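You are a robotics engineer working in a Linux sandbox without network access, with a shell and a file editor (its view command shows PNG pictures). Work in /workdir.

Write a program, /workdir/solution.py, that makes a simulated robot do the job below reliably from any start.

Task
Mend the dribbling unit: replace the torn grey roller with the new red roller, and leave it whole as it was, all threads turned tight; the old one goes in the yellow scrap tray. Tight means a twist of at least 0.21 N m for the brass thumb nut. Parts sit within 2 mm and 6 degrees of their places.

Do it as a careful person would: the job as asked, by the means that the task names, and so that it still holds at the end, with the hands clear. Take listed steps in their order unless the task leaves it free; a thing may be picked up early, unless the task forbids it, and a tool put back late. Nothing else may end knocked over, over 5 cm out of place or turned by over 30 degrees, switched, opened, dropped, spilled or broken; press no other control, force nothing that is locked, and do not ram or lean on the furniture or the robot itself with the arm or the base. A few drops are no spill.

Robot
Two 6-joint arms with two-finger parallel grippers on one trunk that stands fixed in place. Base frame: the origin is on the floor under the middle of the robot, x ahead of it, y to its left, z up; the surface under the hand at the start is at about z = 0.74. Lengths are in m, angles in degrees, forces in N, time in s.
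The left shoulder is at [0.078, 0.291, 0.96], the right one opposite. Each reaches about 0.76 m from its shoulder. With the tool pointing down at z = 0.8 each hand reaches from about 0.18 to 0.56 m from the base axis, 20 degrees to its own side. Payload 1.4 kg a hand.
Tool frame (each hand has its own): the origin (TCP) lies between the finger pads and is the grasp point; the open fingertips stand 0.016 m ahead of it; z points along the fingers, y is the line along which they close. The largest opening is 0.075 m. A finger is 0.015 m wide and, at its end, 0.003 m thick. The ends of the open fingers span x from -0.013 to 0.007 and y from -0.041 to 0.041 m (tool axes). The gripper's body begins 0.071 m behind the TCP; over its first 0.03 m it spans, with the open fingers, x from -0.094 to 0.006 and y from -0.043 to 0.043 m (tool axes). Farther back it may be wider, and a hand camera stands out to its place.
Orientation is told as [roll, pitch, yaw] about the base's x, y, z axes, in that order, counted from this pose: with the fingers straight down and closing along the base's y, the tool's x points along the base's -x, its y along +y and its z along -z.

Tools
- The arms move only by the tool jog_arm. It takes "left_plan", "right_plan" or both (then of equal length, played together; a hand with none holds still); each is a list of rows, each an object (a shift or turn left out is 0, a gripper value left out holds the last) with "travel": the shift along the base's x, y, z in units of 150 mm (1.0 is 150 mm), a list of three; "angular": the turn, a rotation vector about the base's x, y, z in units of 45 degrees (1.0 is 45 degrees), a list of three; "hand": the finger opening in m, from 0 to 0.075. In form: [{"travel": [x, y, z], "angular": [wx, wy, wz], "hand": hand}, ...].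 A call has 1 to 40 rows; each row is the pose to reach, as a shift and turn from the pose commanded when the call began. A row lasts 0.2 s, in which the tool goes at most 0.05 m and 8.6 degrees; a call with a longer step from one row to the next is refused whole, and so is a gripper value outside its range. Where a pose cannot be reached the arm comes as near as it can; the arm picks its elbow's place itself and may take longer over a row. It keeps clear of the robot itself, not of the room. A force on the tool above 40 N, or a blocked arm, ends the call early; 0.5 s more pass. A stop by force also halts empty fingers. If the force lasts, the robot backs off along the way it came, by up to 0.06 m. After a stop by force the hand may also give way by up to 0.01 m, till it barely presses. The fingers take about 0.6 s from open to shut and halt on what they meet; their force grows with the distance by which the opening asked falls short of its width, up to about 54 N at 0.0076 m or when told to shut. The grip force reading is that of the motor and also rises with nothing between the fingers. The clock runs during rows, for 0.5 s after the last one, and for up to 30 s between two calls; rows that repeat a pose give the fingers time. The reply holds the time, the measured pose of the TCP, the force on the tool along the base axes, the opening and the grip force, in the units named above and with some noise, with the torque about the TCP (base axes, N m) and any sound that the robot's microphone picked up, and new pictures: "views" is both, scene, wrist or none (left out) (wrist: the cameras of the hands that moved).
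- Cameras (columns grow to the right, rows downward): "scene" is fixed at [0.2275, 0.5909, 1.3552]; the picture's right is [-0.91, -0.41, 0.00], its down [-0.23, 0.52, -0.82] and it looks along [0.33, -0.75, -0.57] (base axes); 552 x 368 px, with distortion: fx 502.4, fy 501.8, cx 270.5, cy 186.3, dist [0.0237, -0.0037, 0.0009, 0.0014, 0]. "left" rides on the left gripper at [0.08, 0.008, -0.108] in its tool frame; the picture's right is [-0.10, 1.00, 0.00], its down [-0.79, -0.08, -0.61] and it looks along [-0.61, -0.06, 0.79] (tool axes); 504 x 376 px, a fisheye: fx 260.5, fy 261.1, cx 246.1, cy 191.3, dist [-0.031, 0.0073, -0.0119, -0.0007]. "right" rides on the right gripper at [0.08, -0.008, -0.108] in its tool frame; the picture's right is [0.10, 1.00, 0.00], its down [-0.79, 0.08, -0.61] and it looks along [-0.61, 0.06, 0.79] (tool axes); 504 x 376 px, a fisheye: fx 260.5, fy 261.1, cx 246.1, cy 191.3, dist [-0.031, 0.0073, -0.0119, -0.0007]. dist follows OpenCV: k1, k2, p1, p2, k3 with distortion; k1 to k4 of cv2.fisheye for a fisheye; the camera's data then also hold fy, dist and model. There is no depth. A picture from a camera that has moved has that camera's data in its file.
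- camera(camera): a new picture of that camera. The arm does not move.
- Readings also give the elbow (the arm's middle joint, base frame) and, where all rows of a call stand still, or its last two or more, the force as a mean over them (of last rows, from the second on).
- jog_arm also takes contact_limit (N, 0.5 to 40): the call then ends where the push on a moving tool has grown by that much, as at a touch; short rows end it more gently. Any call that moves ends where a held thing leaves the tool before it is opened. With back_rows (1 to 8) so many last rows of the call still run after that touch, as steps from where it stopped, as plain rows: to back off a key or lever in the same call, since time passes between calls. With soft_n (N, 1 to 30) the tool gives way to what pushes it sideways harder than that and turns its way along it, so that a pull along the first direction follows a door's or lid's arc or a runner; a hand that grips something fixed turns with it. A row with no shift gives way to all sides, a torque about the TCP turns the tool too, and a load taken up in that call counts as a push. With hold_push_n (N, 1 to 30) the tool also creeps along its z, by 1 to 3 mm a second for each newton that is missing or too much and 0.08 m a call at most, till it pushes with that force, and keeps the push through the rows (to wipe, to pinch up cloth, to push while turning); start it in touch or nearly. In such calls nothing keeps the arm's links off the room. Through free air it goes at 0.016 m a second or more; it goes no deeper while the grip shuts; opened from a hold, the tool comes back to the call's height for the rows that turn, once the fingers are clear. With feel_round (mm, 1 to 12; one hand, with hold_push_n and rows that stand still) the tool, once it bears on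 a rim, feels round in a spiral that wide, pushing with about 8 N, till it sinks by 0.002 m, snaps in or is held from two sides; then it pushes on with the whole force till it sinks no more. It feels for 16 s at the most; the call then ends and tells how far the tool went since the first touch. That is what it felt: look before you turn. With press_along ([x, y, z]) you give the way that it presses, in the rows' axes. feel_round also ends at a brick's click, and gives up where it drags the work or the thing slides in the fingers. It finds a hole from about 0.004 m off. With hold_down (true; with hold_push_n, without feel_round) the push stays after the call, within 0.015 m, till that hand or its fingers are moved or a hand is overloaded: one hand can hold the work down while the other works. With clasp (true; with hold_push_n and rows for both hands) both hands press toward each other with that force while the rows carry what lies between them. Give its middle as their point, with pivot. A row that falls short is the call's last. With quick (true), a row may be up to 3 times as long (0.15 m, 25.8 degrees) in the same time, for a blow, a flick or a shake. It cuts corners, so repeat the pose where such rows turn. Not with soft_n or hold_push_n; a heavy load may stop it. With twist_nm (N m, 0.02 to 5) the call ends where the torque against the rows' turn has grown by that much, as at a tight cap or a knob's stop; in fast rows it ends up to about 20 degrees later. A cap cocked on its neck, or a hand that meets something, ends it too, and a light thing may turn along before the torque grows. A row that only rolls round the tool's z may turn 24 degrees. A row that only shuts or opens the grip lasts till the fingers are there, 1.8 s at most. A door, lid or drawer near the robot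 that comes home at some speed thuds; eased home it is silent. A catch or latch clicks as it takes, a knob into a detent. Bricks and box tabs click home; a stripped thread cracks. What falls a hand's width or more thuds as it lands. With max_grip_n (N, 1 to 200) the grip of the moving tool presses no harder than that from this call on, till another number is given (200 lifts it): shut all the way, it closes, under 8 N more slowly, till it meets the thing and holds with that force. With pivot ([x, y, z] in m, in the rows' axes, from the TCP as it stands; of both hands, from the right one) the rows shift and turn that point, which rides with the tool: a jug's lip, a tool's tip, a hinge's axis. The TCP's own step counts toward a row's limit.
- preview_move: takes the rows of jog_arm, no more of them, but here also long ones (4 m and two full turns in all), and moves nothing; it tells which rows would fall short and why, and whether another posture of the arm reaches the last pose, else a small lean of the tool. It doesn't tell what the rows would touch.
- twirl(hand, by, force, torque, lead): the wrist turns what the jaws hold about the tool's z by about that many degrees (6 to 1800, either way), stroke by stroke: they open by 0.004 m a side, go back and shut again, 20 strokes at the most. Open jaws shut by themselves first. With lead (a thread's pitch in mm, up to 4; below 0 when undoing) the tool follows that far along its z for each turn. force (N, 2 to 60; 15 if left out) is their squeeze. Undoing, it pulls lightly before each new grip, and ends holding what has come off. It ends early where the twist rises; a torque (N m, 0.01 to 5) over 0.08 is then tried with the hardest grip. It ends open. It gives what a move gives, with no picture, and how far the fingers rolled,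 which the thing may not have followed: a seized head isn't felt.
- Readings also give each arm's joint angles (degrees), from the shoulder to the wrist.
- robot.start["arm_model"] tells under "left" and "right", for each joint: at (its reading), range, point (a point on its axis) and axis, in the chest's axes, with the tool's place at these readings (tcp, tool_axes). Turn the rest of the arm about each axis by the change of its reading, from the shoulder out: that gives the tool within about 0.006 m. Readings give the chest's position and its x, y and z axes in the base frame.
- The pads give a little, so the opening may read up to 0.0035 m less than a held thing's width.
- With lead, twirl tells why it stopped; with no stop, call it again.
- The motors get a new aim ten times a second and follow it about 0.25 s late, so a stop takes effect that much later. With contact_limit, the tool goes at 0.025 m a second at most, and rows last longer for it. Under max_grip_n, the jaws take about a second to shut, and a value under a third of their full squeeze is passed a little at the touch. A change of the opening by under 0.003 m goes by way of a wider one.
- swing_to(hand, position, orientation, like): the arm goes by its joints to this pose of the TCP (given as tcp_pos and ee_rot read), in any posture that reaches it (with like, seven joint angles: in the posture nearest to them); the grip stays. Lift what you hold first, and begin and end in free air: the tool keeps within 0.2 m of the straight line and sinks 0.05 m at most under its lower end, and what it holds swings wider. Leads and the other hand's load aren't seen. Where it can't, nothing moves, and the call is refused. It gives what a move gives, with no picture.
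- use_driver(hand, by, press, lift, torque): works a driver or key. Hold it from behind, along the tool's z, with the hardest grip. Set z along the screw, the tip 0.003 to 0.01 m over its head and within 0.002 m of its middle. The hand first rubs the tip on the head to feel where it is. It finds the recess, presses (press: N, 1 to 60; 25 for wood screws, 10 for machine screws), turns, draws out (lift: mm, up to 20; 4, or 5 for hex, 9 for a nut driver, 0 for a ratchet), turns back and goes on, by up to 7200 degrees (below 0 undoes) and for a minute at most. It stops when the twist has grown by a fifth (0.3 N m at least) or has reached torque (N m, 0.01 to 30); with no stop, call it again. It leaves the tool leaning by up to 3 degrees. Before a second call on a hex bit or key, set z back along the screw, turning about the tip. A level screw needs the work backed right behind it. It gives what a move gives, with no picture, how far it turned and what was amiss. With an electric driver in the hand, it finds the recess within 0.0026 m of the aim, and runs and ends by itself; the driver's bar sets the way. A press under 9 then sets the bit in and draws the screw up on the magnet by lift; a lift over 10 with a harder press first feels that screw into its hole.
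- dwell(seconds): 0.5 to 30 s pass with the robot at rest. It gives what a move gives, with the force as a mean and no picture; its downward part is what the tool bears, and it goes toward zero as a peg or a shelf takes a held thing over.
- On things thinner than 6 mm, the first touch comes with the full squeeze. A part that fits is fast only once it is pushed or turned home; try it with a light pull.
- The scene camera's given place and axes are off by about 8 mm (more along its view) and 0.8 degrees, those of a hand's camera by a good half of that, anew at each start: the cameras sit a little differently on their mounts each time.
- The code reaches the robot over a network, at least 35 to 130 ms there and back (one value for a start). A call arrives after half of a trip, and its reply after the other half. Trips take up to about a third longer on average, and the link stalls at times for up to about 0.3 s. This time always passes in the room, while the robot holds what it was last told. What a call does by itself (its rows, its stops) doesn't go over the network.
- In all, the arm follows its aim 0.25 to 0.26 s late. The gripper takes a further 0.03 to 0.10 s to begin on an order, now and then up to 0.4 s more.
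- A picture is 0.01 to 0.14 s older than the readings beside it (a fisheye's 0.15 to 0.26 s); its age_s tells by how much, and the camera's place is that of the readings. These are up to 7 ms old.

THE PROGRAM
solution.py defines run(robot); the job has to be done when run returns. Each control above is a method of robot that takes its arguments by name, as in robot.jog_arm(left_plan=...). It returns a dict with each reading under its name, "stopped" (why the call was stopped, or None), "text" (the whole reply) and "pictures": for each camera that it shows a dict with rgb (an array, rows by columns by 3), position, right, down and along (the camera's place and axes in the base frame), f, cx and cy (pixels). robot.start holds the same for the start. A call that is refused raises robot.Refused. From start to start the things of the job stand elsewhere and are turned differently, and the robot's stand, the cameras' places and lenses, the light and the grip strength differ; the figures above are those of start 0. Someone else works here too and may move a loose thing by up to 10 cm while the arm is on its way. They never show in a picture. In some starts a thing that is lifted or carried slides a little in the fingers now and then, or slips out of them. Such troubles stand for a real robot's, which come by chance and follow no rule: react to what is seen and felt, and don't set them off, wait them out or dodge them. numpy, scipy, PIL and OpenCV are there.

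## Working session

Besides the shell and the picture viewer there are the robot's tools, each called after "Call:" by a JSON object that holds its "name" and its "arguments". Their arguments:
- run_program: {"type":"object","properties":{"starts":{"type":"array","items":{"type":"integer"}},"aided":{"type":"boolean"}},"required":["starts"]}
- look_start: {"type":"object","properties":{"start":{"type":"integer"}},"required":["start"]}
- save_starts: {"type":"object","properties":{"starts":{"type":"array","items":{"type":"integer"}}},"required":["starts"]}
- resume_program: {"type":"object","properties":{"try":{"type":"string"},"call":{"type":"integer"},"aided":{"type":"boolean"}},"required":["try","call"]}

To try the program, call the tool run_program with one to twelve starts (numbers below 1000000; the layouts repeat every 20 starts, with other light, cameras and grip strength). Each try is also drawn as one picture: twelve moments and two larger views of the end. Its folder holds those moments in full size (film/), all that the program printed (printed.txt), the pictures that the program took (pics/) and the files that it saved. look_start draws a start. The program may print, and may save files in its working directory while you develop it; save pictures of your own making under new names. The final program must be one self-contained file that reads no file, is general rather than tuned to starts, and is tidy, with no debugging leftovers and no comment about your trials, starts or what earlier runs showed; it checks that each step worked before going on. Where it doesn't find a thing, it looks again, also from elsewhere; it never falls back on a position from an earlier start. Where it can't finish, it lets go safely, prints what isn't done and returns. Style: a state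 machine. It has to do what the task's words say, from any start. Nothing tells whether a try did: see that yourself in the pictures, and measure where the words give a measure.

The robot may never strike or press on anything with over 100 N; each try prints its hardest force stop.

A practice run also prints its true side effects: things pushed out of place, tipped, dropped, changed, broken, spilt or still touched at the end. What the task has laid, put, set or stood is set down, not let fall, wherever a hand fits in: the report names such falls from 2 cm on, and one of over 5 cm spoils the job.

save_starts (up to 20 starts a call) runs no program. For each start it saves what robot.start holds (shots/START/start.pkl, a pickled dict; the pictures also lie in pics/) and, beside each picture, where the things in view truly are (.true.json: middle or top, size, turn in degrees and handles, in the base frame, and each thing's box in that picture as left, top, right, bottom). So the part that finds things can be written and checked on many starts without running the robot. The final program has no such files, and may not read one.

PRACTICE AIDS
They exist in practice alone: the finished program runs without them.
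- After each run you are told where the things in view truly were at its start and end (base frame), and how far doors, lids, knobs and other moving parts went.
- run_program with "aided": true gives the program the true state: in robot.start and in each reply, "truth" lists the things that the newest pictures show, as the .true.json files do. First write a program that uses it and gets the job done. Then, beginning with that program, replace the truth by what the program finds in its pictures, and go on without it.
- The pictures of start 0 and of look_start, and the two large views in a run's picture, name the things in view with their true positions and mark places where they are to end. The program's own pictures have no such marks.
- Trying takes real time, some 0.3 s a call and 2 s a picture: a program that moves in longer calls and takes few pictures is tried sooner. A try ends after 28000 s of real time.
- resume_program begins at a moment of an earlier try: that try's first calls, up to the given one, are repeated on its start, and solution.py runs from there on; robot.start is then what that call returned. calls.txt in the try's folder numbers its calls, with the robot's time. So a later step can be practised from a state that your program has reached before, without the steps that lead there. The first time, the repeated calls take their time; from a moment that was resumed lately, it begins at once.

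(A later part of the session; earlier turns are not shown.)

```bash
cd /workdir && cat src/d_vis.py src/e_arm.py
```

```text
# ------------------------------------------------------------------------------------ vision

def ramp(values, low, high):
    return np.clip((values - low) / (high - low), 0, 1).astype(np.float32)


def sample(image, pixels):
    pixels = pixels.astype(np.float32)
    return cv2.remap(image, pixels[..., 0], pixels[..., 1], cv2.INTER_LINEAR,
                     borderMode=cv2.BORDER_REPLICATE)


class View:
    """One picture with its lens, its colour maps and the camera's pose."""

    def __init__(self, picture):
        self.focal = np.array([picture["f"], picture["fy"]])
        self.centre = np.array([picture["cx"], picture["cy"]])
        self.dist, self.fisheye = picture["dist"], picture["model"] == "fisheye"
        axes = np.array([picture["right"], picture["down"], picture["along"]]).T
        self.camera = pose(picture["position"], Rotation.from_matrix(axes).as_matrix())
        rgb = picture["rgb"].astype(np.float32)
        top, low = rgb.max(axis=2), rgb.min(axis=2)
        grey = np.median(rgb[(top - low < 0.2 * top) & (low > 0.8 * np.percentile(low, 70))], axis=0)
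        self.rgb = rgb = rgb * (150 / grey)
        red, green, blue = cv2.split(rgb)
        total = red + green + blue + 15
        self.light = 0.3 * red + 0.55 * green + 0.15 * blue
        self.tint = {BLUE: ramp((blue - red) / total, 0.06, 0.18),
                     BRASS: ramp((green - blue) / total, 0.07, 0.17) * ramp(red - green, -8, 0),
                     RED: ramp((red - green) / total, 0.14, 0.26) * ramp((green - blue) / total, 0.15, 0.1)}
        self.plain = 1 - np.maximum.reduce(list(self.tint.values()))
        layers = cv2.GaussianBlur(cv2.merge([self.light, 0.4 * (red - green), 0.4 * (blue - green)]), (0, 0), 0.5)
        self.slopes = [cv2.Sobel(layers, cv2.CV_32F, dx, 1 - dx, scale=0.125) for dx in (1, 0)]
        self.level = cv2.blur(self.light, (7, 7)) + 25
        dark = ndimage.label(top < 14)[0]
        rim = np.isin(dark, dark[[0, 0, -1, -1], [0, -1, 0, -1]]) & (dark > 0)
        self.valid = cv2.erode((~rim).astype(np.float32), np.ones((7, 7)), borderValue=0)

    def stretch(self, x):
        k, square = self.dist, x * x
        if self.fisheye:
            return 1 + square * (k[0] + square * (k[1] + square * (k[2] + square * k[3])))
        return 1 + square * (k[0] + square * (k[1] + square * k[4]))

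    def pixels(self, points):
        """Where points in the camera's own axes fall in the picture."""
        radius = np.hypot(points[..., 0], points[..., 1]) + 1e-12
        x = np.minimum(np.arctan2(radius, points[..., 2]), 1.3)
        x = x if self.fisheye else np.tan(x)
        return self.centre + self.focal * points[..., :2] * (x * self.stretch(x) / radius)[..., None]

    def rays(self, pixels):
        flat = (np.asarray(pixels, float) - self.centre) / self.focal
        radius = x = np.linalg.norm(flat, axis=-1) + 1e-12
        for _ in range(8):
            x = radius / self.stretch(np.minimum(x, 1.3))
        angle = x if self.fisheye else np.arctan(x)
        return np.concatenate([flat * (np.sin(angle) / radius)[..., None], np.cos(angle)[..., None]], -1)

    def project(self, points):
        return self.pixels(apply(inverse(self.camera), points))

    def on_level(self, pixels, height):
        """Where the rays through these pixels meet a level plane."""
        rays, eye = self.rays(pixels) @ self.camera[:3, :3].T, self.camera[:3, 3]
        return eye + rays * ((height - eye[2]) / np.minimum(rays[..., 2], -1e-3))[..., None]

    def local(self, scene):
        back = inverse(self.camera)
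        return [(shape, back @ frame) for shape, frame in scene]

    def visible(self, points, scene):
        """Which of these points lie in the picture, hidden by nothing in the scene."""
        points = apply(inverse(self.camera), points)
        depth = cast(self.local(scene), unit_vector(points))[0]
        inside = sample(self.valid, self.pixels(points)[None])[0] > 0.99
        return inside & (depth > np.linalg.norm(points, axis=1) - 1.2 * MM)

    def patches(self, colour):
        """Which pixels have a colour."""
        dull = (self.plain > 0.5) & (self.light < 100)
        return (dull if colour == GREY else self.tint[colour] > 0.5) & (self.valid > 0.5)

    def likeness(self, colours, others, pixels):
        """How well the picture shows each colour, given the colour across the edge."""
        tints = {colour: sample(image, pixels) for colour, image in self.tint.items()}
        result = sample(self.plain, pixels)
        result[(colours == NOTHING) | (colours == HOLE) | (others == HOLE)] = 1
        for colour, values in tints.items():
            own, beside = colours == colour, (colours == NOTHING) & (others == colour)
            own &= others != HOLE
            result[own], result[beside] = values[own], 1 - values[beside]
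        return result


class Edges:
    """The visible edge points of some shapes, and the picture's edges found across each."""

    def __init__(self, view, moving, others, reach):
        scene = moving + others
        points, tangents = [], []
        for shape, frame in moving:
            spots, along = shape.edge_points((inverse(frame) @ view.camera)[:3, 3])
            points.append(apply(frame, spots))
            tangents.append(along @ frame[:3, :3].T)
        points, tangents = np.vstack(points), np.vstack(tangents)
        pixels = view.project(points)
        along = view.project(points + 0.1 * MM * tangents) - pixels
        normals = unit_vector(along[:, ::-1] * [1, -1])
        sides = [cast(view.local(scene), view.rays(pixels + sign * normals))[1] for sign in (-1.5, 1.5)]
        keep = view.visible(points, scene) & ((sides[0] != NOTHING) | (sides[1] != NOTHING))
        fingers = (sides[0] == FINGER).astype(int) + (sides[1] == FINGER)
        keep &= fingers == (moving[0][0].solids[0].colour == FINGER)
        self.view, self.index = view, np.flatnonzero(keep)
        self.points, self.pixels, self.normals = points[keep], pixels[keep], normals[keep]
        self.sides = [side[keep] for side in sides]
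        self.weights = (np.clip(np.linalg.norm(along[keep], axis=1) / 0.15, 0, 1)
                        * np.where(self.sides[0] == self.sides[1], 0.4, 1.0))
        self.steps = np.arange(-reach - 0.5, reach + 0.75, 0.5)
        if keep.any():
            self.measure()

    def measure(self):
        view, normals = self.view, self.normals[:, None, :]
        pixels = self.pixels[:, None, :] + self.steps[None, :, None] * normals
        dx, dy = (sample(slope, pixels) for slope in view.slopes)
        across = dx * normals[..., :1] + dy * normals[..., 1:]
        slope = np.linalg.norm(across, axis=2)
        aslant = np.linalg.norm(dy * normals[..., :1] - dx * normals[..., 1:], axis=2)
        strength = np.maximum(slope - aslant, 0) / sample(view.level, pixels)
        score = strength ** 2 / (strength ** 2 + 0.035 ** 2) * sample(view.valid, pixels)
        for sign, (own, other) in zip((-1, 1), (self.sides, self.sides[::-1])):
            score *= 0.1 + 0.9 * view.likeness(own, other, pixels + 2 * sign * normals)
            darker = np.isin(own, (DARK, FINGER)) & np.isin(other, (NOTHING, WHITE)) | (own == HOLE) & (other != HOLE)
            score[darker] *= across[darker, :, 0] * sign < 0
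        before, here, after = slope[:, :-2], slope[:, 1:-1], slope[:, 2:]
        self.scores = score[:, 1:-1] * ((here > before) & (here >= after))
        self.scores *= here / (ndimage.maximum_filter1d(here, 13, axis=1) + 1e-6)
        self.steps = self.steps[1:-1]
        self.places = self.steps + 0.25 * (before - after) / np.minimum(before - 2 * here + after, -1e-6)

    def rates(self, basis, about):
        """Pixels across each edge for one unit of each motion in the basis."""
        moved = [self.points + 0.01 * (twist[:3] + np.cross(twist[3:], self.points - about)) for twist in basis]
        return ((self.view.project(np.array(moved)) - self.pixels) * self.normals).sum(axis=2).T / 0.01

    def nearest(self, expected, width):
        """The best edge near each expected place, and how much it counts."""
        worth = self.scores * np.exp(-0.5 * (np.clip(self.places - expected[:, None], -99, 99) / width) ** 2)
        rows, best = np.arange(len(worth)), worth.argmax(axis=1)
        return np.clip(self.places[rows, best], -99, 99), worth[rows, best]

    def search(self, rates, start, random):
        """The motion, of many tried, that lays most of the model's edges on the picture's."""
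        spread, best = np.ones(len(start)), np.zeros(len(start))
        rows = np.arange(len(rates))[::1 + len(rates) // 400]
        gaps = self.steps[:, None] - self.steps[None, :]
        for width in (3.0, 2.2, 1.6, 1.2, 1.0):
            table = (self.scores[rows, :, None] * np.exp(-0.5 * (gaps / width) ** 2)).max(axis=1)
            table[:, [0, -1]] = 0
            trials = best + np.r_[[0 * best], random.normal(size=(1500, len(best)))] * spread
            columns = np.clip(np.rint(2 * (trials @ rates[rows].T - self.steps[0])), 0, len(gaps) - 1)
            worth = table[np.arange(len(rows)), columns.astype(int)] @ self.weights[rows]
            worth = worth / self.weights[rows].sum() - 0.002 * ((trials + start) ** 2).sum(axis=1)
            elite = trials[np.argsort(-worth)[:30]]
            best, spread = elite[0], 1.2 * elite.std(axis=0) + 0.03
        return best


class Fit:
    """Moves shapes, within the motions of a basis of one-sigma twists, onto their edges in a view."""

    def __init__(self, view, moving, others, basis, about, reaches=(14, 7, 3, 3)):
        self.motion, self.match, self.count = np.eye(4), 0.0, 0.0
        self.amounts, self.spread = np.zeros(len(basis)), np.eye(len(basis))
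        random = np.random.default_rng(0)
        for reach in reaches:
            edges = Edges(view, [(shape, self.motion @ frame) for shape, frame in moving], others, reach)
            if len(edges.points) < 12:
                self.match = 0.0
                return
            rates = edges.rates(basis, about + self.amounts @ basis[:, :3])
            step = edges.search(rates, self.amounts, random) if reach > 4 else 0 * self.amounts
            for width in (1.8, 1.4, 1.0, 0.8, 0.8):
                places, worth = edges.nearest(rates @ step, width)
                weighted = rates.T * worth * edges.weights
                self.spread = np.linalg.inv(weighted @ rates + np.eye(len(step)))
                step = self.spread @ (weighted @ places - self.amounts)
            self.amounts = self.amounts + step
            self.motion = nudged(np.eye(4), self.amounts @ basis, about)
            self.count = float(worth @ edges.weights)
            self.match = self.count / edges.weights.sum()


def freedom(shifts, turns, frame=np.eye(4)):
    """A basis of shifts (mm) along and turns (degrees) about a frame's axes."""
    basis = np.zeros((6, 6))
    basis[:3, :3] = (frame[:3, :3] * vec(*shifts)).T
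    basis[3:, 3:] = (frame[:3, :3] * np.radians(turns)).T
    return basis[np.r_[shifts, turns] != 0]

# -------------------------------------------------------------------------------------- arms

ROW_SHIFT, ROW_TURN = 0.15, np.radians(45)
JOINTS = [0, 1, 3, 4, 5, 6]
FRICTION = np.radians([0.05, 0.25, 0.2, 0.5, 0.45, 0.45])
LAG_ROWS = np.array([0, 0, 0, 0.44, 0.44, 0.44])
LARGEST_LAG = np.r_[vec(4, 4, 4), np.radians([2, 2, 2])]
JOINT_STEP = np.radians([7, 6, 8, 6, 9, 13])


class Trouble(Exception):
    """A step did not work; the text says what."""


class Stopped(Trouble):
    """The robot ended a move early."""


class Linkage:
    """One arm's joints, from the model that the robot gives, with offsets to their readings."""

    def __init__(self, model, chest, offsets=0.0):
        self.zero = np.radians(model["at"])[JOINTS] - offsets
        self.limits = np.radians(model["range"])[JOINTS].T
        self.points = apply(chest, np.array(model["point"])[JOINTS])
        self.axes = unit_vector(np.array(model["axis"])[JOINTS] @ chest[:3, :3].T)
        self.tool = chest @ pose(model["tcp"], Rotation.from_matrix(np.array(model["tool_axes"]).T).as_matrix())

    def forward(self, angles):
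        """The tool's pose, and its twist for each joint's turn."""
        rotation, shift, points, axes = np.eye(3), np.zeros(3), [], []
        for point, axis, angle in zip(self.points, self.axes, angles - self.zero):
            points.append(rotation @ point + shift)
            axes.append(rotation @ axis)
            rotation = rotation @ turn(axis * angle)
            shift = points[-1] - rotation @ point
        tool, axes = pose(shift, rotation) @ self.tool, np.array(axes)
        return tool, np.vstack([np.cross(axes, tool[:3, 3] - points).T, axes.T])

    def solve(self, goal, angles=None):
        """Joint angles for a pose, or None where it is out of reach."""
        if angles is None:
            angles = np.radians([0, 45, 75, 45, 90, 0])
        scale = np.array([1, 1, 1, 0.2, 0.2, 0.2])
        for _ in range(20):
            tool, rates = self.forward(angles)
            error, rates = scale * difference(goal, tool), scale[:, None] * rates
            if norm(error) < 0.02 * MM:
                return angles
            step = np.linalg.solve(rates.T @ rates + 1e-5 * np.eye(6), rates.T @ error)
            angles = np.clip(angles + step * min(1, 0.5 / np.abs(step).max()), *self.limits)
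            angles[2] = max(angles[2], np.radians(16))
        return None

    def ease(self, angles):
        """Degrees by which the joints stay clear of their ends and of a stretched elbow."""
        if angles is None:
            return -90.0
        return float(np.degrees(min(np.min(angles - self.limits[0]), np.min(self.limits[1] - angles),
                                    angles[2] - np.radians(30))))


def drift_rates(frame):
    """The twists of a frame when all the room shifts along x, y, z or turns about z."""
    return np.c_[np.eye(6)[:, :3], np.r_[np.cross(Z, frame[:3, 3] - 0.5 * X), Z]]


class Hand:
    """One arm with its gripper and camera. Poses are true ones unless named read or aim."""

    def __init__(self, robot, name):
        self.robot, self.name, self.side = robot, name, 1 if name == "left" else -1
        start = robot.start
        self.model = start["arm_model"][name], pose(start["chest position"], np.array(start["chest axes"]).T)
        self.nominal = self.linkage = Linkage(*self.model)
        self.sightings, self.residuals, self.drift = [], [], np.zeros(4)
        self.note(start)
        self.aim, self.target, self.lead = self.read, self.angles, np.zeros(6)
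        self.mount = inverse(self.read) @ View(start["pictures"][name]).camera

    def note(self, reply):
        def get(key):
            return np.array(reply[f"{self.name}_{key}"])
        axes = Rotation.from_euler("xyz", get("ee_rot"), degrees=True).as_matrix() @ FINGERS_DOWN
        self.reply, self.read = reply, pose(get("tcp_pos"), axes)
        rounded = np.radians(get("joint angles"))[JOINTS]
        exact = self.nominal.solve(self.read, rounded)
        self.angles = rounded if exact is None else exact
        self.force, self.torque, self.opening = get("ft_force"), get("torque"), float(get("opening"))

    def learn(self, true_pose):
        """Takes in a pose found by sight: joint offsets explain what they can, the rest is kept."""
        self.sightings = [(angles, seen) for angles, seen in self.sightings if gap(seen, true_pose) > 0.025]
        self.sightings.append((self.angles, true_pose))
        weights = np.array([1, 1, 1, 0.2, 0.2, 0.2]) / (1.5 * MM)
        rates, errors = [np.diag(1 / np.r_[[0.03] * 6, 0.015, 0.015, 0.003, 0.04])], [np.zeros(10)]
        for angles, seen in self.sightings:
            tool, joint_rates = self.nominal.forward(angles)
            rates.append(np.c_[joint_rates, drift_rates(tool)] * weights[:, None])
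            errors.append(difference(seen, tool) * weights)
        solution = np.linalg.lstsq(np.vstack(rates), np.hstack(errors), rcond=None)[0]
        self.linkage, self.drift = Linkage(*self.model, solution[:6]), solution[6:]
        tools = [self.linkage.forward(angles)[0] for angles, _ in self.sightings]
        self.residuals = [difference(seen, tool) - drift_rates(tool) @ self.drift
                          for (_, seen), tool in zip(self.sightings, tools)]
        self.sighted = np.array(tools)

    def gaps_to_sightings(self, frame):
        apart = self.sighted - frame
        return np.sqrt((apart[:, :3, 3] ** 2).sum(axis=1) + 0.005 * (apart[:, :3, :3] ** 2).sum(axis=(1, 2)))

    def error_at(self, frame):
        """How the true pose differs from the linkage's, as seen in the poses most like this."""
        if not self.sightings:
            return np.zeros(6)
        weights = (self.gaps_to_sightings(frame) + 0.015) ** -4
        return drift_rates(frame) @ self.drift + weights @ np.array(self.residuals) / weights.sum()

    def pose_at(self, angles):
        tool = self.linkage.forward(angles)[0]
        return nudged(tool, self.error_at(tool))

    @property
    def pose(self):
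        return self.pose_at(self.angles)

    @property
    def goal(self):
        return self.pose_at(self.target)

    def joints(self, goal, near=None):
        rough = nudged(goal, -self.error_at(goal))
        return self.linkage.solve(nudged(goal, -self.error_at(rough)), near)

    def ease(self, goal):
        return self.linkage.ease(self.joints(goal))

    def chain(self, path, start=None):
        """Joint angles along closely spaced poses."""
        chain = [self.target if start is None else start]
        for goal in path:
            chain.append(self.joints(goal, chain[-1]))
            if chain[-1] is None:
                raise Trouble(f"the {self.name} hand cannot reach {goal[:3, 3].round(3)}")
        return chain

    def line(self, goal, start=None):
        """Joint angles on the straight way to a goal, the tool turning as the joints would."""
        start = self.target if start is None else start
        end = self.joints(goal)
        if end is None:
            raise Trouble(f"the {self.name} hand cannot reach {goal[:3, 3].round(3)}")
        origin, count = self.pose_at(start)[:3, 3], int(np.abs(end - start).max() / 0.08) + 1
        chain = [start]
        for share in np.arange(1, count) / count:
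            swung = start + share * (end - start)
            straight = self.joints(pose(origin + share * (goal[:3, 3] - origin), self.pose_at(swung)[:3, :3]), swung)
            chain.append(swung if straight is None else straight)
        return chain + [end]

    def rows(self, chain, step=0.03, pace=1.0):
        """A chain of joint angles cut into rows, with neither the tool nor a joint too fast."""
        places = np.array([self.linkage.forward(angles)[0][:3, 3] for angles in chain])
        costs = np.maximum((np.abs(np.diff(chain, axis=0)) / JOINT_STEP).max(axis=1) / pace,
                           np.linalg.norm(np.diff(places, axis=0), axis=1) / step)
        done = np.r_[0, np.cumsum(costs + 1e-6)]
        marks = np.linspace(0, done[-1], int(np.ceil(done[-1])) + 1)[1:]
        return list(np.array([np.interp(marks, done, column) for column in np.transpose(chain)]).T)

    def play(self, rows, opening=None, **options):
        """Sends rows of joint angles, each led by the joints' friction and lag."""
        while len(rows) > 39:
            self.play(rows[:39], opening, **options)
            rows = rows[39:]
        rows = [self.target] + list(rows)
        if norm(rows[-1] - rows[-2]) > 1e-6:
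            rows.append(rows[-1])
        aim, lead, plan = self.aim, self.lead, []
        for before, angles in zip(rows, rows[1:]):
            lead = np.clip(lead + 1.5 * (angles - before), -FRICTION, FRICTION)
            last, aim = aim, self.nominal.forward(angles + lead + LAG_ROWS * (angles - before))[0]
            twist, step = difference(aim, self.aim), difference(aim, last)
            plan.append({"travel": (twist[:3] / ROW_SHIFT).tolist(), "angular": (twist[3:] / ROW_TURN).tolist()})
            if opening is not None:
                plan[-1]["hand"] = float(opening)
            if norm(step[:3]) > 0.048 or norm(step[3:]) > np.radians(8.4):
                options["quick"] = True
        self.note(self.robot.jog_arm(**{f"{self.name}_plan": plan}, **options))
        self.aim, self.target, self.lead = aim, rows[-1], lead
        stop = self.reply["stopped"]
        short = next((key for key in self.reply if key.startswith(f"{self.name} hand")), None)
        if stop or short:
            missed = gap(self.read, aim) > 10 * MM
            self.rest()
            if stop or missed:
                raise Stopped(stop or short)

    def rest(self):
        """Commands the pose that the hand is in, after a call that has moved the command itself."""
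        self.aim, self.target, self.lead = self.read, self.angles, np.zeros(6)
        position, orientation, like = (self.reply[f"{self.name}_{key}"] for key in ("tcp_pos", "ee_rot", "joint angles"))
        try:
            self.note(self.robot.swing_to(hand=self.name, position=position, orientation=orientation, like=like))
        except self.robot.Refused:
            pass

    def move(self, goal, step=0.03, opening=None):
        self.play(self.rows(self.line(goal), step), opening)

    def creep(self, goal):
        """A slow move that aims off by as much as the hand trails its aim now."""
        self.move(nudged(goal, np.clip(difference(self.goal, self.pose), -LARGEST_LAG, LARGEST_LAG)), 0.006)

    def rise(self, height):
        self.move(shifted(self.goal, Z * height), 0.008)

    def grip(self, opening):
        self.play([self.target] * 2, opening)

    def press(self, rows, **options):
        """Lets the hand sink till it bears lightly, about 2 mm a row."""
        self.note(self.robot.jog_arm(**{f"{self.name}_plan": [{"travel": [0, 0, 0]}] * rows},
                                     hold_push_n=3, press_along=[0, 0, -1], **options))

    def look(self):
        self.note(self.robot.dwell(seconds=0.5))
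        view = View(self.robot.camera(camera=self.name)["pictures"][self.name])
        view.camera = self.pose @ self.mount
        return view

    def own(self):
        return [(fingers(self.opening), self.pose)]

    def calibrate(self, view):
        """Finds where the camera truly sits, from the fingertips in its picture."""
        tool = self.pose
        fit = Fit(view, self.own(), [], freedom((4, 4, 4), (0.1, 0.1, 0.1), tool), view.camera[:3, 3], (24, 12, 6, 3, 3))
        if fit.match > 0.6:
            self.mount = inverse(fit.motion @ tool) @ view.camera
        return fit.match > 0.6
```

```bash
cd /workdir && cat src/f_find.py src/g_bench.py
```

```text
# ----------------------------------------------------------------------------------- finding

def covered(view, scene):
    """Which pixels the scene covers or nearly covers."""
    height, width = view.light.shape
    pixels = np.mgrid[:height:4, :width:4][::-1].reshape(2, -1).T + 1.5
    hit = (cast(view.local(scene), view.rays(pixels))[1] != NOTHING).reshape(-1, len(range(0, width, 4)))
    return ndimage.binary_dilation(hit).repeat(4, axis=0).repeat(4, axis=1)[:height, :width]


def overlap(view, colour, moving, others):
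    """How well the picture's patches of a colour and some shapes' faces of it cover each other."""
    outline = view.project(np.vstack([apply(frame, shape.points) for shape, frame in moving]))
    margin = 0.25 * np.ptp(outline, axis=0).max() + 3
    low = np.maximum(outline.min(axis=0) - margin, 0).astype(int)
    high = np.minimum(outline.max(axis=0) + margin, view.light.shape[::-1]).astype(int)
    if (high <= low).any():
        return 0.0
    stride = 1 + int(margin / 14)
    pixels = np.mgrid[low[0]:high[0]:stride, low[1]:high[1]:stride].reshape(2, -1).T
    (depth, colours), (hider, _) = (cast(view.local(things), view.rays(pixels)) for things in (moving, others))
    counts = (hider >= depth) & (view.valid[pixels[:, 1], pixels[:, 0]] > 0.5)
    seen, expected = view.patches(colour)[pixels[:, 1], pixels[:, 0]], colours == colour
    return (counts & seen & expected).sum() / max((counts & (seen | expected)).sum(), 20)


def blobs(view, mask, height, length):
    """Middle and direction of each patch that has about this length on a level plane."""
    mask = ndimage.binary_opening(mask, np.ones((2, 2)))
    labels, count = ndimage.label(ndimage.binary_dilation(mask, np.ones((3, 3))))
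    for label in range(1, count + 1):
        pixels = np.argwhere((labels == label) & mask)[:, ::-1]
        if len(pixels) >= 40:
            points = view.on_level(pixels, height)[:, :2] / MM
            middle, sides, angle = cv2.minAreaRect(points.astype(np.float32))
            if 0.65 < max(sides) * MM / length < 1.55 and norm(vec(*middle) - view.camera[:2, 3]) < 0.5:
                yield vec(*middle, 0), angle + (90 if sides[0] > sides[1] else 0)


def refit(view, colour, pieces, frame, others, basis, reaches):
    """Fits a thing from a guess of its pose; gives how sure the fit is, and the pose."""
    fit = Fit(view, placed(pieces, frame), others, basis, frame[:3, 3], reaches)
    frame = fit.motion @ frame
    return fit.match * overlap(view, colour, placed(pieces, frame), others), frame


def recognise(view, kind, others, pieces=None, level=TABLE_Z):
    """Finds a thing that lies on a level from the patches of its colour; gives how sure, and its pose."""
    pieces, found = pieces or [(kind.shape, np.eye(4))], [(0.0, None)]
    alike = [(shape, frame) for shape, frame in others
             if kind.colour == GREY or any(solid.colour == kind.colour for solid in shape.solids)]
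    for middle, yaw in blobs(view, view.patches(kind.colour) & ~covered(view, alike), level + kind.top, kind.length):
        for half in (0, 180):
            guess = upright(middle + Z * (level + kind.rest), yaw + half)
            if overlap(view, kind.colour, placed(pieces, guess), others) > 0.3:
                found.append(refit(view, kind.colour, pieces, guess, others, freedom((8, 8, 6), (2, 2, 7)), (20, 10, 5, 3)))
    return max(found, key=lambda pair: pair[0])


def bare_table(view):
    """Which pixels show the plain top of the table."""
    shade = cv2.GaussianBlur(np.log(view.light + 15), (0, 0), 1.2)
    slope = np.hypot(*(cv2.Sobel(shade, cv2.CV_32F, dx, 1 - dx, scale=0.125) for dx in (1, 0)))
    even = (slope < 0.018) & (view.plain > 0.7) & (view.light > 60) & (view.valid > 0.5)
    labels, count = ndimage.label(ndimage.binary_erosion(even, np.ones((3, 3))))
    index = np.arange(1, count + 1)
    areas, levels = ndimage.sum(even, labels, index), ndimage.median(view.light, labels, index)
    table = index[(areas > 2500) & (levels < 1.2 * levels[np.argmax(areas)])] if count else []
    return ndimage.binary_dilation(np.isin(labels, table), iterations=2)


class Table:
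    """A map of the table top: where it was seen bare, and how high unknown things may stand."""
    CELL, CORNER, SIZE = 4 * MM, np.array([0.12, -0.7, TABLE_Z]), (190, 350)

    def __init__(self):
        self.cells = self.CORNER + self.CELL * np.dstack([*np.indices(self.SIZE), np.zeros(self.SIZE)])
        self.bare, self.taken, self.room, self.height = np.zeros((4, *self.SIZE))

    def add(self, view, scene):
        pixels = view.project(self.cells)
        distance = np.linalg.norm(self.cells - view.camera[:3, 3], axis=2)
        weight = (sample(view.valid * ~covered(view, scene), pixels) > 0.99) * (distance < 0.6) / distance ** 2
        bare = sample(bare_table(view).astype(np.float32), pixels)
        self.bare += weight * bare
        self.taken += weight * (1 - bare)
        clutter = ndimage.binary_opening(self.taken > 0.7 * self.bare, np.ones((3, 3)))
        self.room = ndimage.distance_transform_edt((self.bare > 0) & ~clutter) * self.CELL
        self.height = clutter * 10 * MM + 1.4 * self.CELL * ndimage.distance_transform_edt(clutter)

    def at(self, layer, points):
        index = np.clip(np.rint((points - self.CORNER)[..., :2] / self.CELL), 0, np.array(self.SIZE) - 1).astype(int)
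        return layer[index[..., 0], index[..., 1]]


# ------------------------------------------------------------------------ looking and moving

# Poses for the left hand, mirrored for the right: x, y, z in mm, yaw and lean in degrees.
PARK, PLAIN_VIEW = (240, 360, 970, 0, 5), (240, 360, 900, 0, -5)
LOOKOUTS = [(440, 250, 970, 0, 25), (440, 50, 970, -15, 25), (340, 170, 960, 0, 8), (360, 60, 970, -15, 8),
            (400, 380, 950, 15, 20), (500, 170, 930, 0, 30), (280, 80, 930, -20, 0)]
HOVER = 45 * MM
SURE = 0.25


def station(hand, x, y, z, yaw, lean):
    return tool_at(vec(x, y * hand.side, z), yaw * hand.side, lean)


class Bench:
    """What is known of the things on the table, and how the hands look and move among them."""

    def __init__(self, robot):
        self.hands = [Hand(robot, "left"), Hand(robot, "right")]
        self.table, self.unit = Table(), None
        self.nuts = [Part("brass thumb nut", NUT_KIND, seat) for seat in NUT_SEATS.values()]
        self.bridge = Part("blue clamp bridge", BRIDGE_KIND, BRIDGE_SEAT)
        self.old = Part("torn grey roller", OLD_KIND, ROLLER_SEAT)
        self.new = Part("new red roller", NEW_KIND, ROLLER_SEAT)
        self.tray = Part("yellow scrap tray", TRAY_KIND)
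        self.parts = self.nuts + [self.bridge, self.old, self.new, self.tray]
        self.hand, self.held, self.hold = self.hands[0], None, None

    def scene(self, *without):
        """The unit and the parts whose places are known, but for the held one."""
        parts = [part for part in self.parts if part.frame is not None and part not in (self.held, *without)]
        return ([] if self.unit is None else [(RIG, self.unit)]) + [part.scene[0] for part in parts]

    def in_view(self, *without):
        """The scene as the working hand's camera sees it: with the fingers and what they hold."""
        carried = [] if self.held in (None, *without) else [(self.held.kind.shape, self.hand.pose @ self.hold)]
        return self.scene(*without) + self.hand.own() + carried

    def clearances(self, centres, radii, scene):
        """How far each ball stays from the table and the scene, and from unknown things."""
        above = centres[:, 2] - TABLE_Z - radii
        known = np.minimum(above, distance_to(scene, centres) - radii) if scene else above
        return known, above - self.table.at(self.table.height, centres)

    def use(self, hand):
        """Makes way for the other hand, if that is the one to work next."""
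        if hand is not self.hand:
            self.park()
            self.hand = hand

    def park(self):
        self.travel(station(self.hand, *PARK))

    def travel(self, goal, opening=None):
        """Goes up, over and down to a pose, no higher than the things on the way call for."""
        hand, start = self.hand, self.hand.goal
        centres, radii, _ = hand_spheres(max(hand.opening, opening or 0))
        if self.held:
            load = apply(self.hold, self.held.kind.shape.points[::5])
            centres, radii = np.vstack([centres, load]), np.r_[radii, np.zeros(len(load))]
        for level in np.arange(min(start[2, 3], goal[2, 3]), 1.0, 0.012):
            try:
                up = hand.line(shifted(start, Z * max(level - start[2, 3], 0)))
                over = hand.line(shifted(goal, Z * max(level - goal[2, 3], 0)), up[-1])
                down = hand.line(goal, over[-1])
            except Trouble:
                break
            swept = np.vstack([apply(hand.pose_at(angles), centres) for angles in hand.rows(over, 0.012, 0.5) + over[:1]])
            known, unknown = self.clearances(swept, np.resize(radii, len(swept)), self.scene())
            if known.min() > 15 * MM and (unknown.min() > 5 * MM or level > TABLE_Z + 0.13):
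                legs = [hand.rows(leg, step) for leg, step in ((up, 0.015), (over, 0.028), (down, 0.012))]
                return hand.play([row for leg in legs for row in leg + leg[-1:]], opening)
        raise Trouble(f"the {hand.name} hand has no clear way to {goal[:3, 3].round(3)}")

    def look(self, needs_unit=False):
        """Takes a picture and, if the unit shows in it, learns from that where the hand truly is."""
        hand = self.hand
        view, tool = hand.look(), hand.pose
        fixed = [part for part in self.parts if part.seated and part is not self.held]
        unit = [(RIG, self.unit)] + [part.scene[0] for part in fixed]
        for shift, degrees, reaches in ((4, 1.5, (16, 8, 4, 3)), (8, 3, (40, 24, 12, 6, 3, 3)))[:1 + needs_unit]:
            fit = Fit(view, unit, self.in_view(*fixed)[1:], freedom([shift] * 3, [degrees] * 3), tool[:3, 3], reaches)
            if fit.match > 0.38 and fit.count > 80:
                hand.learn(inverse(fit.motion) @ tool)
                view.camera = hand.pose @ hand.mount
                return view
        if needs_unit:
            raise Trouble("the unit does not show where it should")
        return view

    def sight(self, view, part, shifts, turns, reaches=(20, 10, 5, 3)):
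        """Brings a part's pose up to date from a picture; tells whether it showed near its place."""
        kind = part.kind
        sure, frame = refit(view, kind.colour, [(kind.shape, np.eye(4))], part.frame, self.in_view(part),
                            freedom(shifts, turns), reaches)
        if sure > SURE:
            part.frame = frame
        return sure > SURE

    def calibrate(self):
        for hand in self.hands:
            hand.move(station(hand, *PARK), opening=0.075)
        for hand in self.hands:
            for shift in (vec(0, 0, 0), vec(40, 0, -20), vec(0, -60 * hand.side, 0), vec(60, 60 * hand.side, 0)):
                hand.move(shifted(station(hand, *PLAIN_VIEW), shift))
                if hand.calibrate(hand.look()):
                    break
            else:
                raise Trouble(f"the {hand.name} camera does not show the fingertips")
            hand.move(station(hand, *PARK))

    def register(self, view):
        """Finds the whole unit in a picture, with no guess, and learns the hand's pose from it."""
        hand, tool = self.hand, self.hand.pose
        sure, seen = recognise(view, BRIDGE_KIND._replace(top=56 * MM), hand.own(), WHOLE_UNIT)
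        if sure < 0.3:
            return
        if self.unit is None:
            level = nudged(seen, np.r_[0, 0, 0, np.cross(seen[:3, 2], Z)], tool[:3, 3])
            self.unit = upright([*level[:2, 3], TABLE_Z], yaw_of(level))
            for part in self.nuts + [self.bridge, self.old]:
                part.frame, part.seated = self.unit @ part.seat, True
        hand.learn(self.unit @ inverse(seen) @ tool)
        view.camera = hand.pose @ hand.mount

    def spot(self, view, part):
        """Looks for a lost part anywhere in a picture."""
        sure, frame = recognise(view, part.kind, self.in_view(part))
        if sure > SURE:
            ray = frame[:3, 3] - view.camera[:3, 3]
            slide = ray * max(TABLE_Z + part.kind.rest - frame[2, 3], 0) / ray[2]
            part.frame = shifted(frame, slide)

    def lost(self):
        return [part for part in self.parts if part.frame is None]

    def survey(self):
        """Finds the unit, the new roller and the tray, and maps the table around them."""
        views = []
        for lookouts in (LOOKOUTS[:3], LOOKOUTS[3:]):
            for hand, lookout in itertools.product(self.hands, lookouts):
                self.use(hand)
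                self.travel(station(hand, *lookout))
                view = hand.look()
                self.register(view)
                if hand.sightings:
                    views.append((view, hand.own()))
                    for part in self.lost():
                        self.spot(view, part)
            if all(hand.sightings for hand in self.hands) and not self.lost():
                for view, fingers_then in views:
                    self.table.add(view, self.scene() + fingers_then)
                return
        raise Trouble("not found: " + ("the unit" if self.unit is None else ", ".join(part.name for part in self.lost())))

    def search(self):
        """Looks for the lost parts from here, then from each hand's lookouts."""
        hands = sorted(self.hands, key=lambda hand: hand is not self.hand)
        for hand, lookout in [(self.hand, None), *itertools.product(hands, LOOKOUTS)]:
            if not self.lost():
                return
            if lookout:
                self.use(hand)
                self.travel(station(hand, *lookout), 0.075)
            view = self.look()
            for part in self.lost():
                self.spot(view, part)
        if self.lost():
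            raise Trouble("not found: " + ", ".join(part.name for part in self.lost()))
```

```bash
cd /workdir && cat src/h_carry.py src/i_job.py
```

```text
# ---------------------------------------------------------------------------------- carrying

def turned(part, frames):
    """These poses of a part, each in all the turns that leave the part the same."""
    return [frame @ spin for frame in frames for spin in part.kind.turns]


class Porter(Bench):
    """Chooses grasps and free spots, picks parts up and puts them down."""

    def merit(self, hand, part, tool):
        """How comfortably a hand holds a part in a pose; minus infinity where it cannot."""
        centres, radii, tips = hand_spheres(part.kind.opening)
        known, unknown = (values / MM for values in self.clearances(apply(tool, centres), radii, self.scene(part)))
        margins = [4 * (known[tips].min() + 2), 1.5 * (known[~tips].min() - 3), 16]
        for height in (0, 1.5 * HOVER):
            if min(margins) > 0:
                margins.append(hand.ease(shifted(tool, Z * height)) - 4)
        if min(margins) <= 0:
            return -np.inf
        return min(margins) - 0.4 * np.clip(8 - unknown[~tips].min(), 0, 40) - 12 * abs(tool[2, 1])

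    def merits(self, part, frames, wanted=True):
        """Merit by hand, grasp and frame; of the hands' grasps only the wanted ones are rated."""
        table = np.full((len(self.hands), len(part.kind.grasps), len(frames)), -np.inf)
        for hand, index in np.argwhere(np.broadcast_to(wanted, table.shape[:2])):
            grasp, cost = part.kind.grasps[index]
            table[hand, index] = [self.merit(self.hands[hand], part, frame @ grasp) - cost for frame in frames]
        return table

    def free_spots(self, part, yaws, count=5):
        """Poses for a part on bare table, clear of everything, as near to the unit as may be."""
        outline = part.kind.shape.points[::4] * [1, 1, 0]
        grid = np.array([(x, y, 0) for x in np.arange(-0.22, 0.13, 0.015) for y in np.arange(-0.3, 0.31, 0.015)])
        grid = self.unit[:3, 3] + grid[np.argsort(np.linalg.norm(grid + 0.05 * X, axis=1))]
        spots = []
        for yaw in yaws:
            points = grid[:, None] + apply(spun(Z, yaw), outline)
            things = distance_to(self.scene(part), (points + 5 * MM * Z).reshape(-1, 3)).reshape(len(grid), -1)
            free = grid[(self.table.at(self.table.room, points).min(axis=1) > 16 * MM) & (things.min(axis=1) > 32 * MM)]
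            for _ in range(count):
                if len(free):
                    spots.append(upright(free[0] + Z * part.kind.rest, yaw))
                    free = free[np.linalg.norm(free - free[0], axis=1) > 0.06]
        return spots

    def parking(self, part):
        yaws = {self.bridge: (0, -30, 30), self.old: range(0, 360, 30), self.new: range(0, 360, 30)}.get(part, [0])
        return self.free_spots(part, yaws)

    def detour(self, part, taking, leaving):
        """Merit, by hand and grasp, of stopping at a free spot for another grasp, and the best spots."""
        spots = self.parking(part)
        wanted = [np.isfinite(table) & (table >= np.sort(table, axis=None)[-3]) for table in (taking, leaving)]
        between = self.merits(part, turned(part, spots), wanted[0] | wanted[1])
        between = between.reshape(*taking.shape, len(spots), len(part.kind.turns)).max(axis=3)
        onward = np.minimum(between, leaving[..., None]).max(axis=(0, 1))
        values = np.minimum(np.minimum(between, taking[..., None]), onward)
        return values.max(axis=2, initial=-np.inf), values, spots

    def carry(self, part, places):
        """Takes a part to one of some places, or to a spot from which another grasp gets it there."""
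        sources = turned(part, [part.frame])
        start = self.merits(part, sources)
        taking, leaving = start.max(axis=2), self.merits(part, turned(part, places)).max(axis=2, initial=-np.inf)
        values, by_spot = np.minimum(taking, leaving), None
        if values.max() < 3:
            detours, table, spots = self.detour(part, taking, leaving)
            if detours.max() > values.max() + 4:
                values, by_spot = detours, table
        if not np.isfinite(values.max()):
            raise Trouble(f"no grasp takes the {part.name} from where it is to where it goes")
        best = np.unravel_index(np.argmax(values + [[hand is self.hand] for hand in self.hands]), values.shape)
        if by_spot is not None:
            places = [spot for spot, value in zip(spots, by_spot[best]) if value > values[best] - 2]
        self.use(self.hands[best[0]])
        part.frame = sources[start[best].argmax()]
        self.pick(part, part.kind.grasps[best[1]][0])
        self.put(places)

    def pick(self, part, grasp):
        hand, kind = self.hand, part.kind
        self.travel(shifted(part.frame @ grasp, Z * HOVER), kind.opening)
        for height, slack in ((18 * MM, 5), (0, 2)):
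            view, planned = self.look(part.seated), part.frame
            shifts, turns = ((0.5, 0.5, 0.5), (0.3, 0.3, 0.3)) if part.seated else ((slack, slack, slack / 2), (1, 1, slack))
            if not self.sight(view, part, shifts, turns) or gap(part.frame, planned) > 0.025:
                part.frame, part.seated = None, False
                raise Trouble(f"the {part.name} is no longer where it was seen")
            hand.creep(shifted(part.frame @ grasp, Z * height))
        hand.grip(kind.width - 9 * MM)
        self.lift(part)

    def lift(self, part):
        """Lifts the part that the fingers have shut on, and sees how it sits in them."""
        hand = self.hand
        self.held, self.hold, part.seated = part, inverse(hand.pose) @ part.frame, False
        self.feel_hold()
        hand.rise(HOVER)
        self.see_hold(self.look())

    def feel_hold(self):
        if abs(self.hand.opening - self.held.kind.width + 1 * MM) > 4 * MM:
            raise Trouble(f"the fingers do not hold the {self.held.name}")

    def see_hold(self, view):
        """Brings up to date how the held part sits between the fingers."""
        self.feel_hold()
        part, tool = self.held, self.hand.pose
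        for basis, reaches in ((freedom((1.5, 1, 1.5), (1, 3, 1), tool), (10, 5, 3, 3)),
                               (freedom((5, 1, 5), (2, 12, 2), tool), (40, 20, 10, 5, 3, 3))):
            sure, part.frame = refit(view, part.kind.colour, [(part.kind.shape, np.eye(4))], tool @ self.hold,
                                     self.in_view(part), basis, reaches)
            if sure > 0.33:
                self.hold = inverse(tool) @ part.frame
                return
        raise Trouble(f"the {part.name} does not show between the fingers")

    def choose(self, places):
        """The best of some places for the held part, as it sits in the fingers now."""
        frames, grasp = turned(self.held, places), inverse(self.hold)
        values = [self.merit(self.hand, self.held, frame @ grasp) - gap(frame @ grasp, self.hand.goal) / 0.03 for frame in frames]
        if not np.isfinite(max(values, default=-np.inf)):
            raise Trouble(f"there is no place within reach for the {self.held.name}")
        return frames[int(np.argmax(values))]

    def put(self, places):
        """Sets the held part down in its seat, in the tray or on the table."""
        part, hand, place = self.held, self.hand, self.choose(places)
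        seating = part.seat is not None and norm((self.unit @ part.seat - place)[:3, 3]) < 10 * MM
        heights = part.kind.hovers if seating else (HOVER, 10 * MM)
        self.travel(shifted(place, Z * heights[0]) @ inverse(self.hold))
        view = self.look(seating)
        self.see_hold(view)
        if not seating:
            place = self.confirm(view, place)
        for height in heights[1:]:
            hand.creep(shifted(place, Z * height) @ inverse(self.hold))
            self.see_hold(self.look(seating))
        if seating:
            self.align(place, heights[-1])
        self.lower(place, seating)
        self.release(place, seating)

    def confirm(self, view, place):
        """Sees that the tray, or the bare table, is still under a place; gives the place as it is now."""
        tray, part = self.tray, self.held
        if self.in_tray(place):
            within = inverse(tray.frame) @ place
            if not self.sight(view, tray, (6, 6, 3), (1, 1, 4), (30, 14, 7, 3)):
                tray.frame = None
                raise Trouble("the tray is no longer where it was seen")
            return tray.frame @ within
        self.table.add(view, self.in_view())
        if self.table.at(self.table.room, apply(place, part.kind.shape.points)).min() < 6 * MM:
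            raise Trouble(f"something lies where the {part.name} was to go")
        return place

    def in_tray(self, frame):
        return self.tray.frame is not None and (np.abs(inverse(self.tray.frame) @ frame)[:3, 3] < vec(50, 75, 30)).all()

    def miss(self, place):
        """How far the held part is from a place, along the table and upward."""
        frame, ends = self.hand.pose @ self.hold, np.outer([-0.4, 0.4], Y) * self.held.kind.length
        errors = apply(frame, ends) - apply(place, ends)
        return np.linalg.norm(errors[:, :2], axis=1).max(), errors[:, 2].mean()

    def align(self, place, height):
        for _ in range(3):
            if self.miss(place)[0] < 1 * MM:
                return
            self.hand.rise(6 * MM)
            self.hand.creep(shifted(place, Z * height) @ inverse(self.hold))
            self.see_hold(self.look(True))

    def lower(self, place, seating):
        """Lets the held part sink onto its place; where it catches on a rim, feels for the way in."""
        hand = self.hand
        try:
            hand.press(int(self.miss(place)[1] / (2 * MM)) + 4)
            for options in ({}, {"feel_round": 3}, {})[:3 if seating else 1]:
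                if self.miss(place)[1] > 3 * MM:
                    hand.press(5 if options else min(int(self.miss(place)[1] / (2 * MM)) + 3, 20), **options)
        finally:
            hand.rest()
        self.feel_hold()
        if self.miss(place)[1] > (3.5 if seating else 7) * MM:
            raise Trouble(f"the {self.held.name} does not go down into its place")

    def release(self, place, seating):
        part, hand = self.held, self.hand
        hand.grip(part.kind.width + 11 * MM)
        self.held, part.frame = None, place if seating else hand.pose @ self.hold
        hand.rise(30 * MM)
        view = self.look(seating)
        if not self.sight(view, part, (2, 2, 2), (2, 2, 3), (14, 7, 3, 3)):
            part.frame = None
            raise Trouble(f"the {part.name} is not where it was put")
        if seating and norm((part.frame - place)[:3, 3]) > 2 * MM:
            raise Trouble(f"the {part.name} does not sit in its seat")
        part.seated = seating
        part.frame = upright((place if seating else part.frame)[:3, 3], yaw_of(place if seating else part.frame))


# -------------------------------------------------------------------------------- thumb nuts

PITCH, THREAD_TURNS = 1 * MM, 6
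NUT_OPEN, NUT_SHUT = 38 * MM, 18 * MM
TIGHT_TWIST = 0.4


class Spanner:
    """Turns a thumb nut on its stud, stroke by stroke, with a hand that leans to reach it."""

    def __init__(self, bench, nut):
        self.bench, self.nut, self.seat = bench, nut, bench.unit @ nut.seat
        windows = [(self.window(hand), hand) for hand in bench.hands]
        (self.low, self.high), self.hand = max(windows, key=lambda pair: np.ptp(pair[0]) + 25 * (pair[1] is bench.hand))
        if self.high - self.low < 30:
            raise Trouble("no hand has room to turn the thumb nut")

    @property
    def height(self):
        return self.nut.frame[2, 3] - self.seat[2, 3]

    def grasp(self, yaw, lift=0.0):
        return shifted(self.seat @ nut_grasp(yaw), Z * (self.height + lift))

    def window(self, hand):
        """The widest range of yaws, 120 degrees at the most, in which a hand's joints are at ease."""
        yaws = np.arange(-110, 111, 5)
        eases = np.array([hand.ease(self.grasp(yaw)) for yaw in yaws])
        ranges = [(end - start, eases[start:end + 1].min(), start, end)
                  for start in range(len(yaws)) for end in range(start, min(start + 25, len(yaws)))]
        _, _, start, end = max((entry for entry in ranges if entry[1] > 16), default=(0, 0, 0, 0))
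        return yaws[start], yaws[end]

    def yaw(self):
        return yaw_of(inverse(self.seat) @ self.hand.pose)

    def arc(self, start, end, lift=0.0):
        return [self.grasp(yaw, lift) for yaw in np.linspace(start, end, int(abs(end - start) / 5) + 2)]

    def approach(self, start, end):
        """Comes over the nut and sees where the hand truly is along the strokes to come."""
        bench, hand = self.bench, self.hand
        bench.use(hand)
        bench.travel(self.grasp(end, 35 * MM), NUT_OPEN)
        bench.look(True)
        for yaw in (end, (start + end) / 2, start):
            hand.play(hand.rows(hand.chain(self.arc(self.yaw(), yaw, 14 * MM))))
            bench.look(True)

    def take_hold(self, yaw):
        """Opens the fingers, swings back above the nut and grips it again."""
        hand = self.hand
        back = hand.chain(self.arc(self.yaw(), yaw, 12 * MM))
        down = hand.chain([self.grasp(yaw)], back[-1])
        hand.play([hand.target, back[1], back[1]] + hand.rows(back[1:], pace=1.2) + back[-1:] + hand.rows(down, 0.006), NUT_OPEN)
        hand.grip(NUT_SHUT)
        if abs(hand.opening - NUT_KIND.width + 1 * MM) > 4 * MM or gap(hand.pose, hand.goal) > 8 * MM:
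            raise Trouble("the fingers missed the thumb nut")

    def stroke(self, start, end, **options):
        """One grip and turn; tells by how many turns it moved the nut, and whether it was stopped."""
        self.take_hold(start)
        before, stopped = self.yaw(), False
        try:
            self.hand.play(self.hand.rows(self.hand.chain(self.arc(start, end))), **options)
        except Stopped:
            stopped = True
        turns = (self.yaw() - before) / 360
        self.nut.frame = shifted(self.seat, Z * np.clip(self.height + turns * PITCH, 0, THREAD_TURNS * PITCH))
        return abs(turns), stopped

    def comes_off(self):
        """Pulls lightly at the gripped nut; a free one rises with the hand."""
        hand, before = self.hand, self.hand.pose[2, 3]
        try:
            hand.rise(11 * MM)
        except Stopped:
            return False
        free = hand.pose[2, 3] - before > 6 * MM and hand.opening > NUT_KIND.width - 5 * MM
        if free:
            self.nut.frame = shifted(self.nut.frame, Z * (hand.pose[2, 3] - before))
        else:
            hand.rise(-11 * MM)
        return free

    def unscrew(self):
        """Turns the nut till it comes off the stud, and lifts it."""
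        self.approach(self.low, self.high)
        turns, self.nut.tight = self.height / PITCH, False
        while turns < THREAD_TURNS + 0.05:
            turns += max(self.stroke(self.low, self.high)[0], 0.1)
        for _ in range(3 * THREAD_TURNS):
            self.stroke(self.low, (self.low + 2 * self.high) / 3)
            if self.comes_off():
                return self.bench.lift(self.nut)
            self.stroke(self.low, self.high)
        raise Trouble("the thumb nut does not come off")

    def screw_on(self):
        """Runs the nut down till it bears on the bridge, and tightens it."""
        self.approach(self.high, self.low)
        turns = 0.0
        while turns < 2 * THREAD_TURNS:
            moved, stopped = self.stroke(self.high, self.low, twist_nm=0.2)
            turns += max(moved, 0.1)
            if stopped and any(self.tighten(yaw) for yaw in self.high - np.array([8, 20, 33])):
                self.hand.grip(NUT_OPEN)
                self.hand.rest()
                self.hand.rise(30 * MM)
                return
        raise Trouble("the thumb nut does not get tight")

    def tighten(self, start):
        """Turns on in small steps; tells whether the twist grew to what tight calls for, with a margin."""
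        hand, twists = self.hand, [0.0]
        self.take_hold(start)
        slack = hand.torque[2]
        for yaw in np.arange(start - 3, max(start - 45, self.low), -3):
            hand.play(hand.chain([self.grasp(yaw)])[1:] * 2)
            twists.append(hand.torque[2] - slack)
            if min(twists[-2:]) > TIGHT_TWIST - 0.05 and twists[-1] > TIGHT_TWIST:
                return True
            if twists[-1] < max(twists) - 0.2:
                break
        return False


# ------------------------------------------------------------------------- the state machine

State = Enum("State", "SURVEY REMOVE_NUTS REMOVE_BRIDGE SCRAP_OLD FIT_NEW FIT_BRIDGE FIT_NUTS INSPECT RECOVER GIVE_UP DONE")
TASKS = {State.SURVEY: "find the unit, the new roller and the tray", State.REMOVE_NUTS: "take the thumb nuts off",
         State.REMOVE_BRIDGE: "take the bridge off", State.SCRAP_OLD: "put the torn roller in the tray",
         State.FIT_NEW: "fit the new roller", State.FIT_BRIDGE: "put the bridge back",
         State.FIT_NUTS: "screw the thumb nuts on tight", State.INSPECT: "look the unit over"}
TRIES = 8


class Job:
    """Each state's method does one step and gives the next state; trouble leads to RECOVER."""

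    def __init__(self, robot):
        self.bench = Porter(robot)
        self.state = self.pending = State.SURVEY
        self.tries = Counter()

    def run(self):
        while self.state is not State.DONE:
            if self.state in TASKS:
                self.pending = self.state
            try:
                self.state = getattr(self, self.state.name.lower())()
            except (Trouble, self.bench.hand.robot.Refused) as trouble:
                print(f"Trying to {TASKS[self.pending]}: {trouble}")
                self.tries[self.pending] += 1
                self.state = State.RECOVER if self.tries[self.pending] < TRIES else State.GIVE_UP

    def survey(self):
        self.bench.calibrate()
        self.bench.survey()
        return State.REMOVE_NUTS

    def remove_nuts(self):
        bench = self.bench
        for nut in bench.nuts:
            if nut.seated:
                Spanner(bench, nut).unscrew()
                bench.put(bench.parking(nut))
        return State.REMOVE_BRIDGE

    def remove_bridge(self):
        bench = self.bench
        if bench.bridge.seated:
            bench.carry(bench.bridge, bench.parking(bench.bridge))
        return State.SCRAP_OLD

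    def scrap_old(self):
        bench = self.bench
        if bench.in_tray(bench.old.frame):
            return State.FIT_NEW
        beds = [upright(vec(0, y, 17), yaw + half) for y in (-17, 17) for yaw in (-35, 0, 35) for half in (0, 180)]
        bench.carry(bench.old, [bench.tray.frame @ bed for bed in beds])
        return State.SCRAP_OLD

    def fit(self, part, rise=0.0):
        """Carries a part toward its seat; tells whether it is there."""
        if not part.seated:
            self.bench.carry(part, [shifted(self.bench.unit @ part.seat, Z * rise)])
        return part.seated

    def fit_new(self):
        return State.FIT_BRIDGE if self.fit(self.bench.new) else State.FIT_NEW

    def fit_bridge(self):
        return State.FIT_NUTS if self.fit(self.bench.bridge) else State.FIT_BRIDGE

    def fit_nuts(self):
        for nut in self.bench.nuts:
            if not self.fit(nut, THREAD_TURNS * PITCH):
                return State.FIT_NUTS
            if not nut.tight:
                Spanner(self.bench, nut).screw_on()
                nut.tight = True
        return State.INSPECT

    def inspect(self):
        self.bench.look(True)
        self.bench.park()
        print("The new roller is in, both thumb nuts are tight and the torn roller lies in the tray.")
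        return State.DONE

    def recover(self):
        """Sets down what is held, gets clear, and finds again what was lost."""
        bench, hand, part = self.bench, self.bench.hand, self.bench.held
        if part and abs(hand.opening - part.kind.width + 1 * MM) < 4 * MM:
            hand.rise(max(TABLE_Z + 0.11 - hand.goal[2, 3], 0))
            bench.see_hold(bench.look())
            bench.put(bench.parking(part))
        else:
            if part:
                bench.held = part.frame = None
            hand.grip(min(hand.opening + 12 * MM, 0.075))
            hand.rise(max(TABLE_Z + 0.11 - hand.goal[2, 3], 0))
        if self.pending is not State.SURVEY:
            bench.search()
        return self.pending

    def give_up(self):
        print("Not done: " + "; ".join(task for state, task in TASKS.items() if state.value >= self.pending.value))
        return State.DONE


def run(robot):
    Job(robot).run()
```

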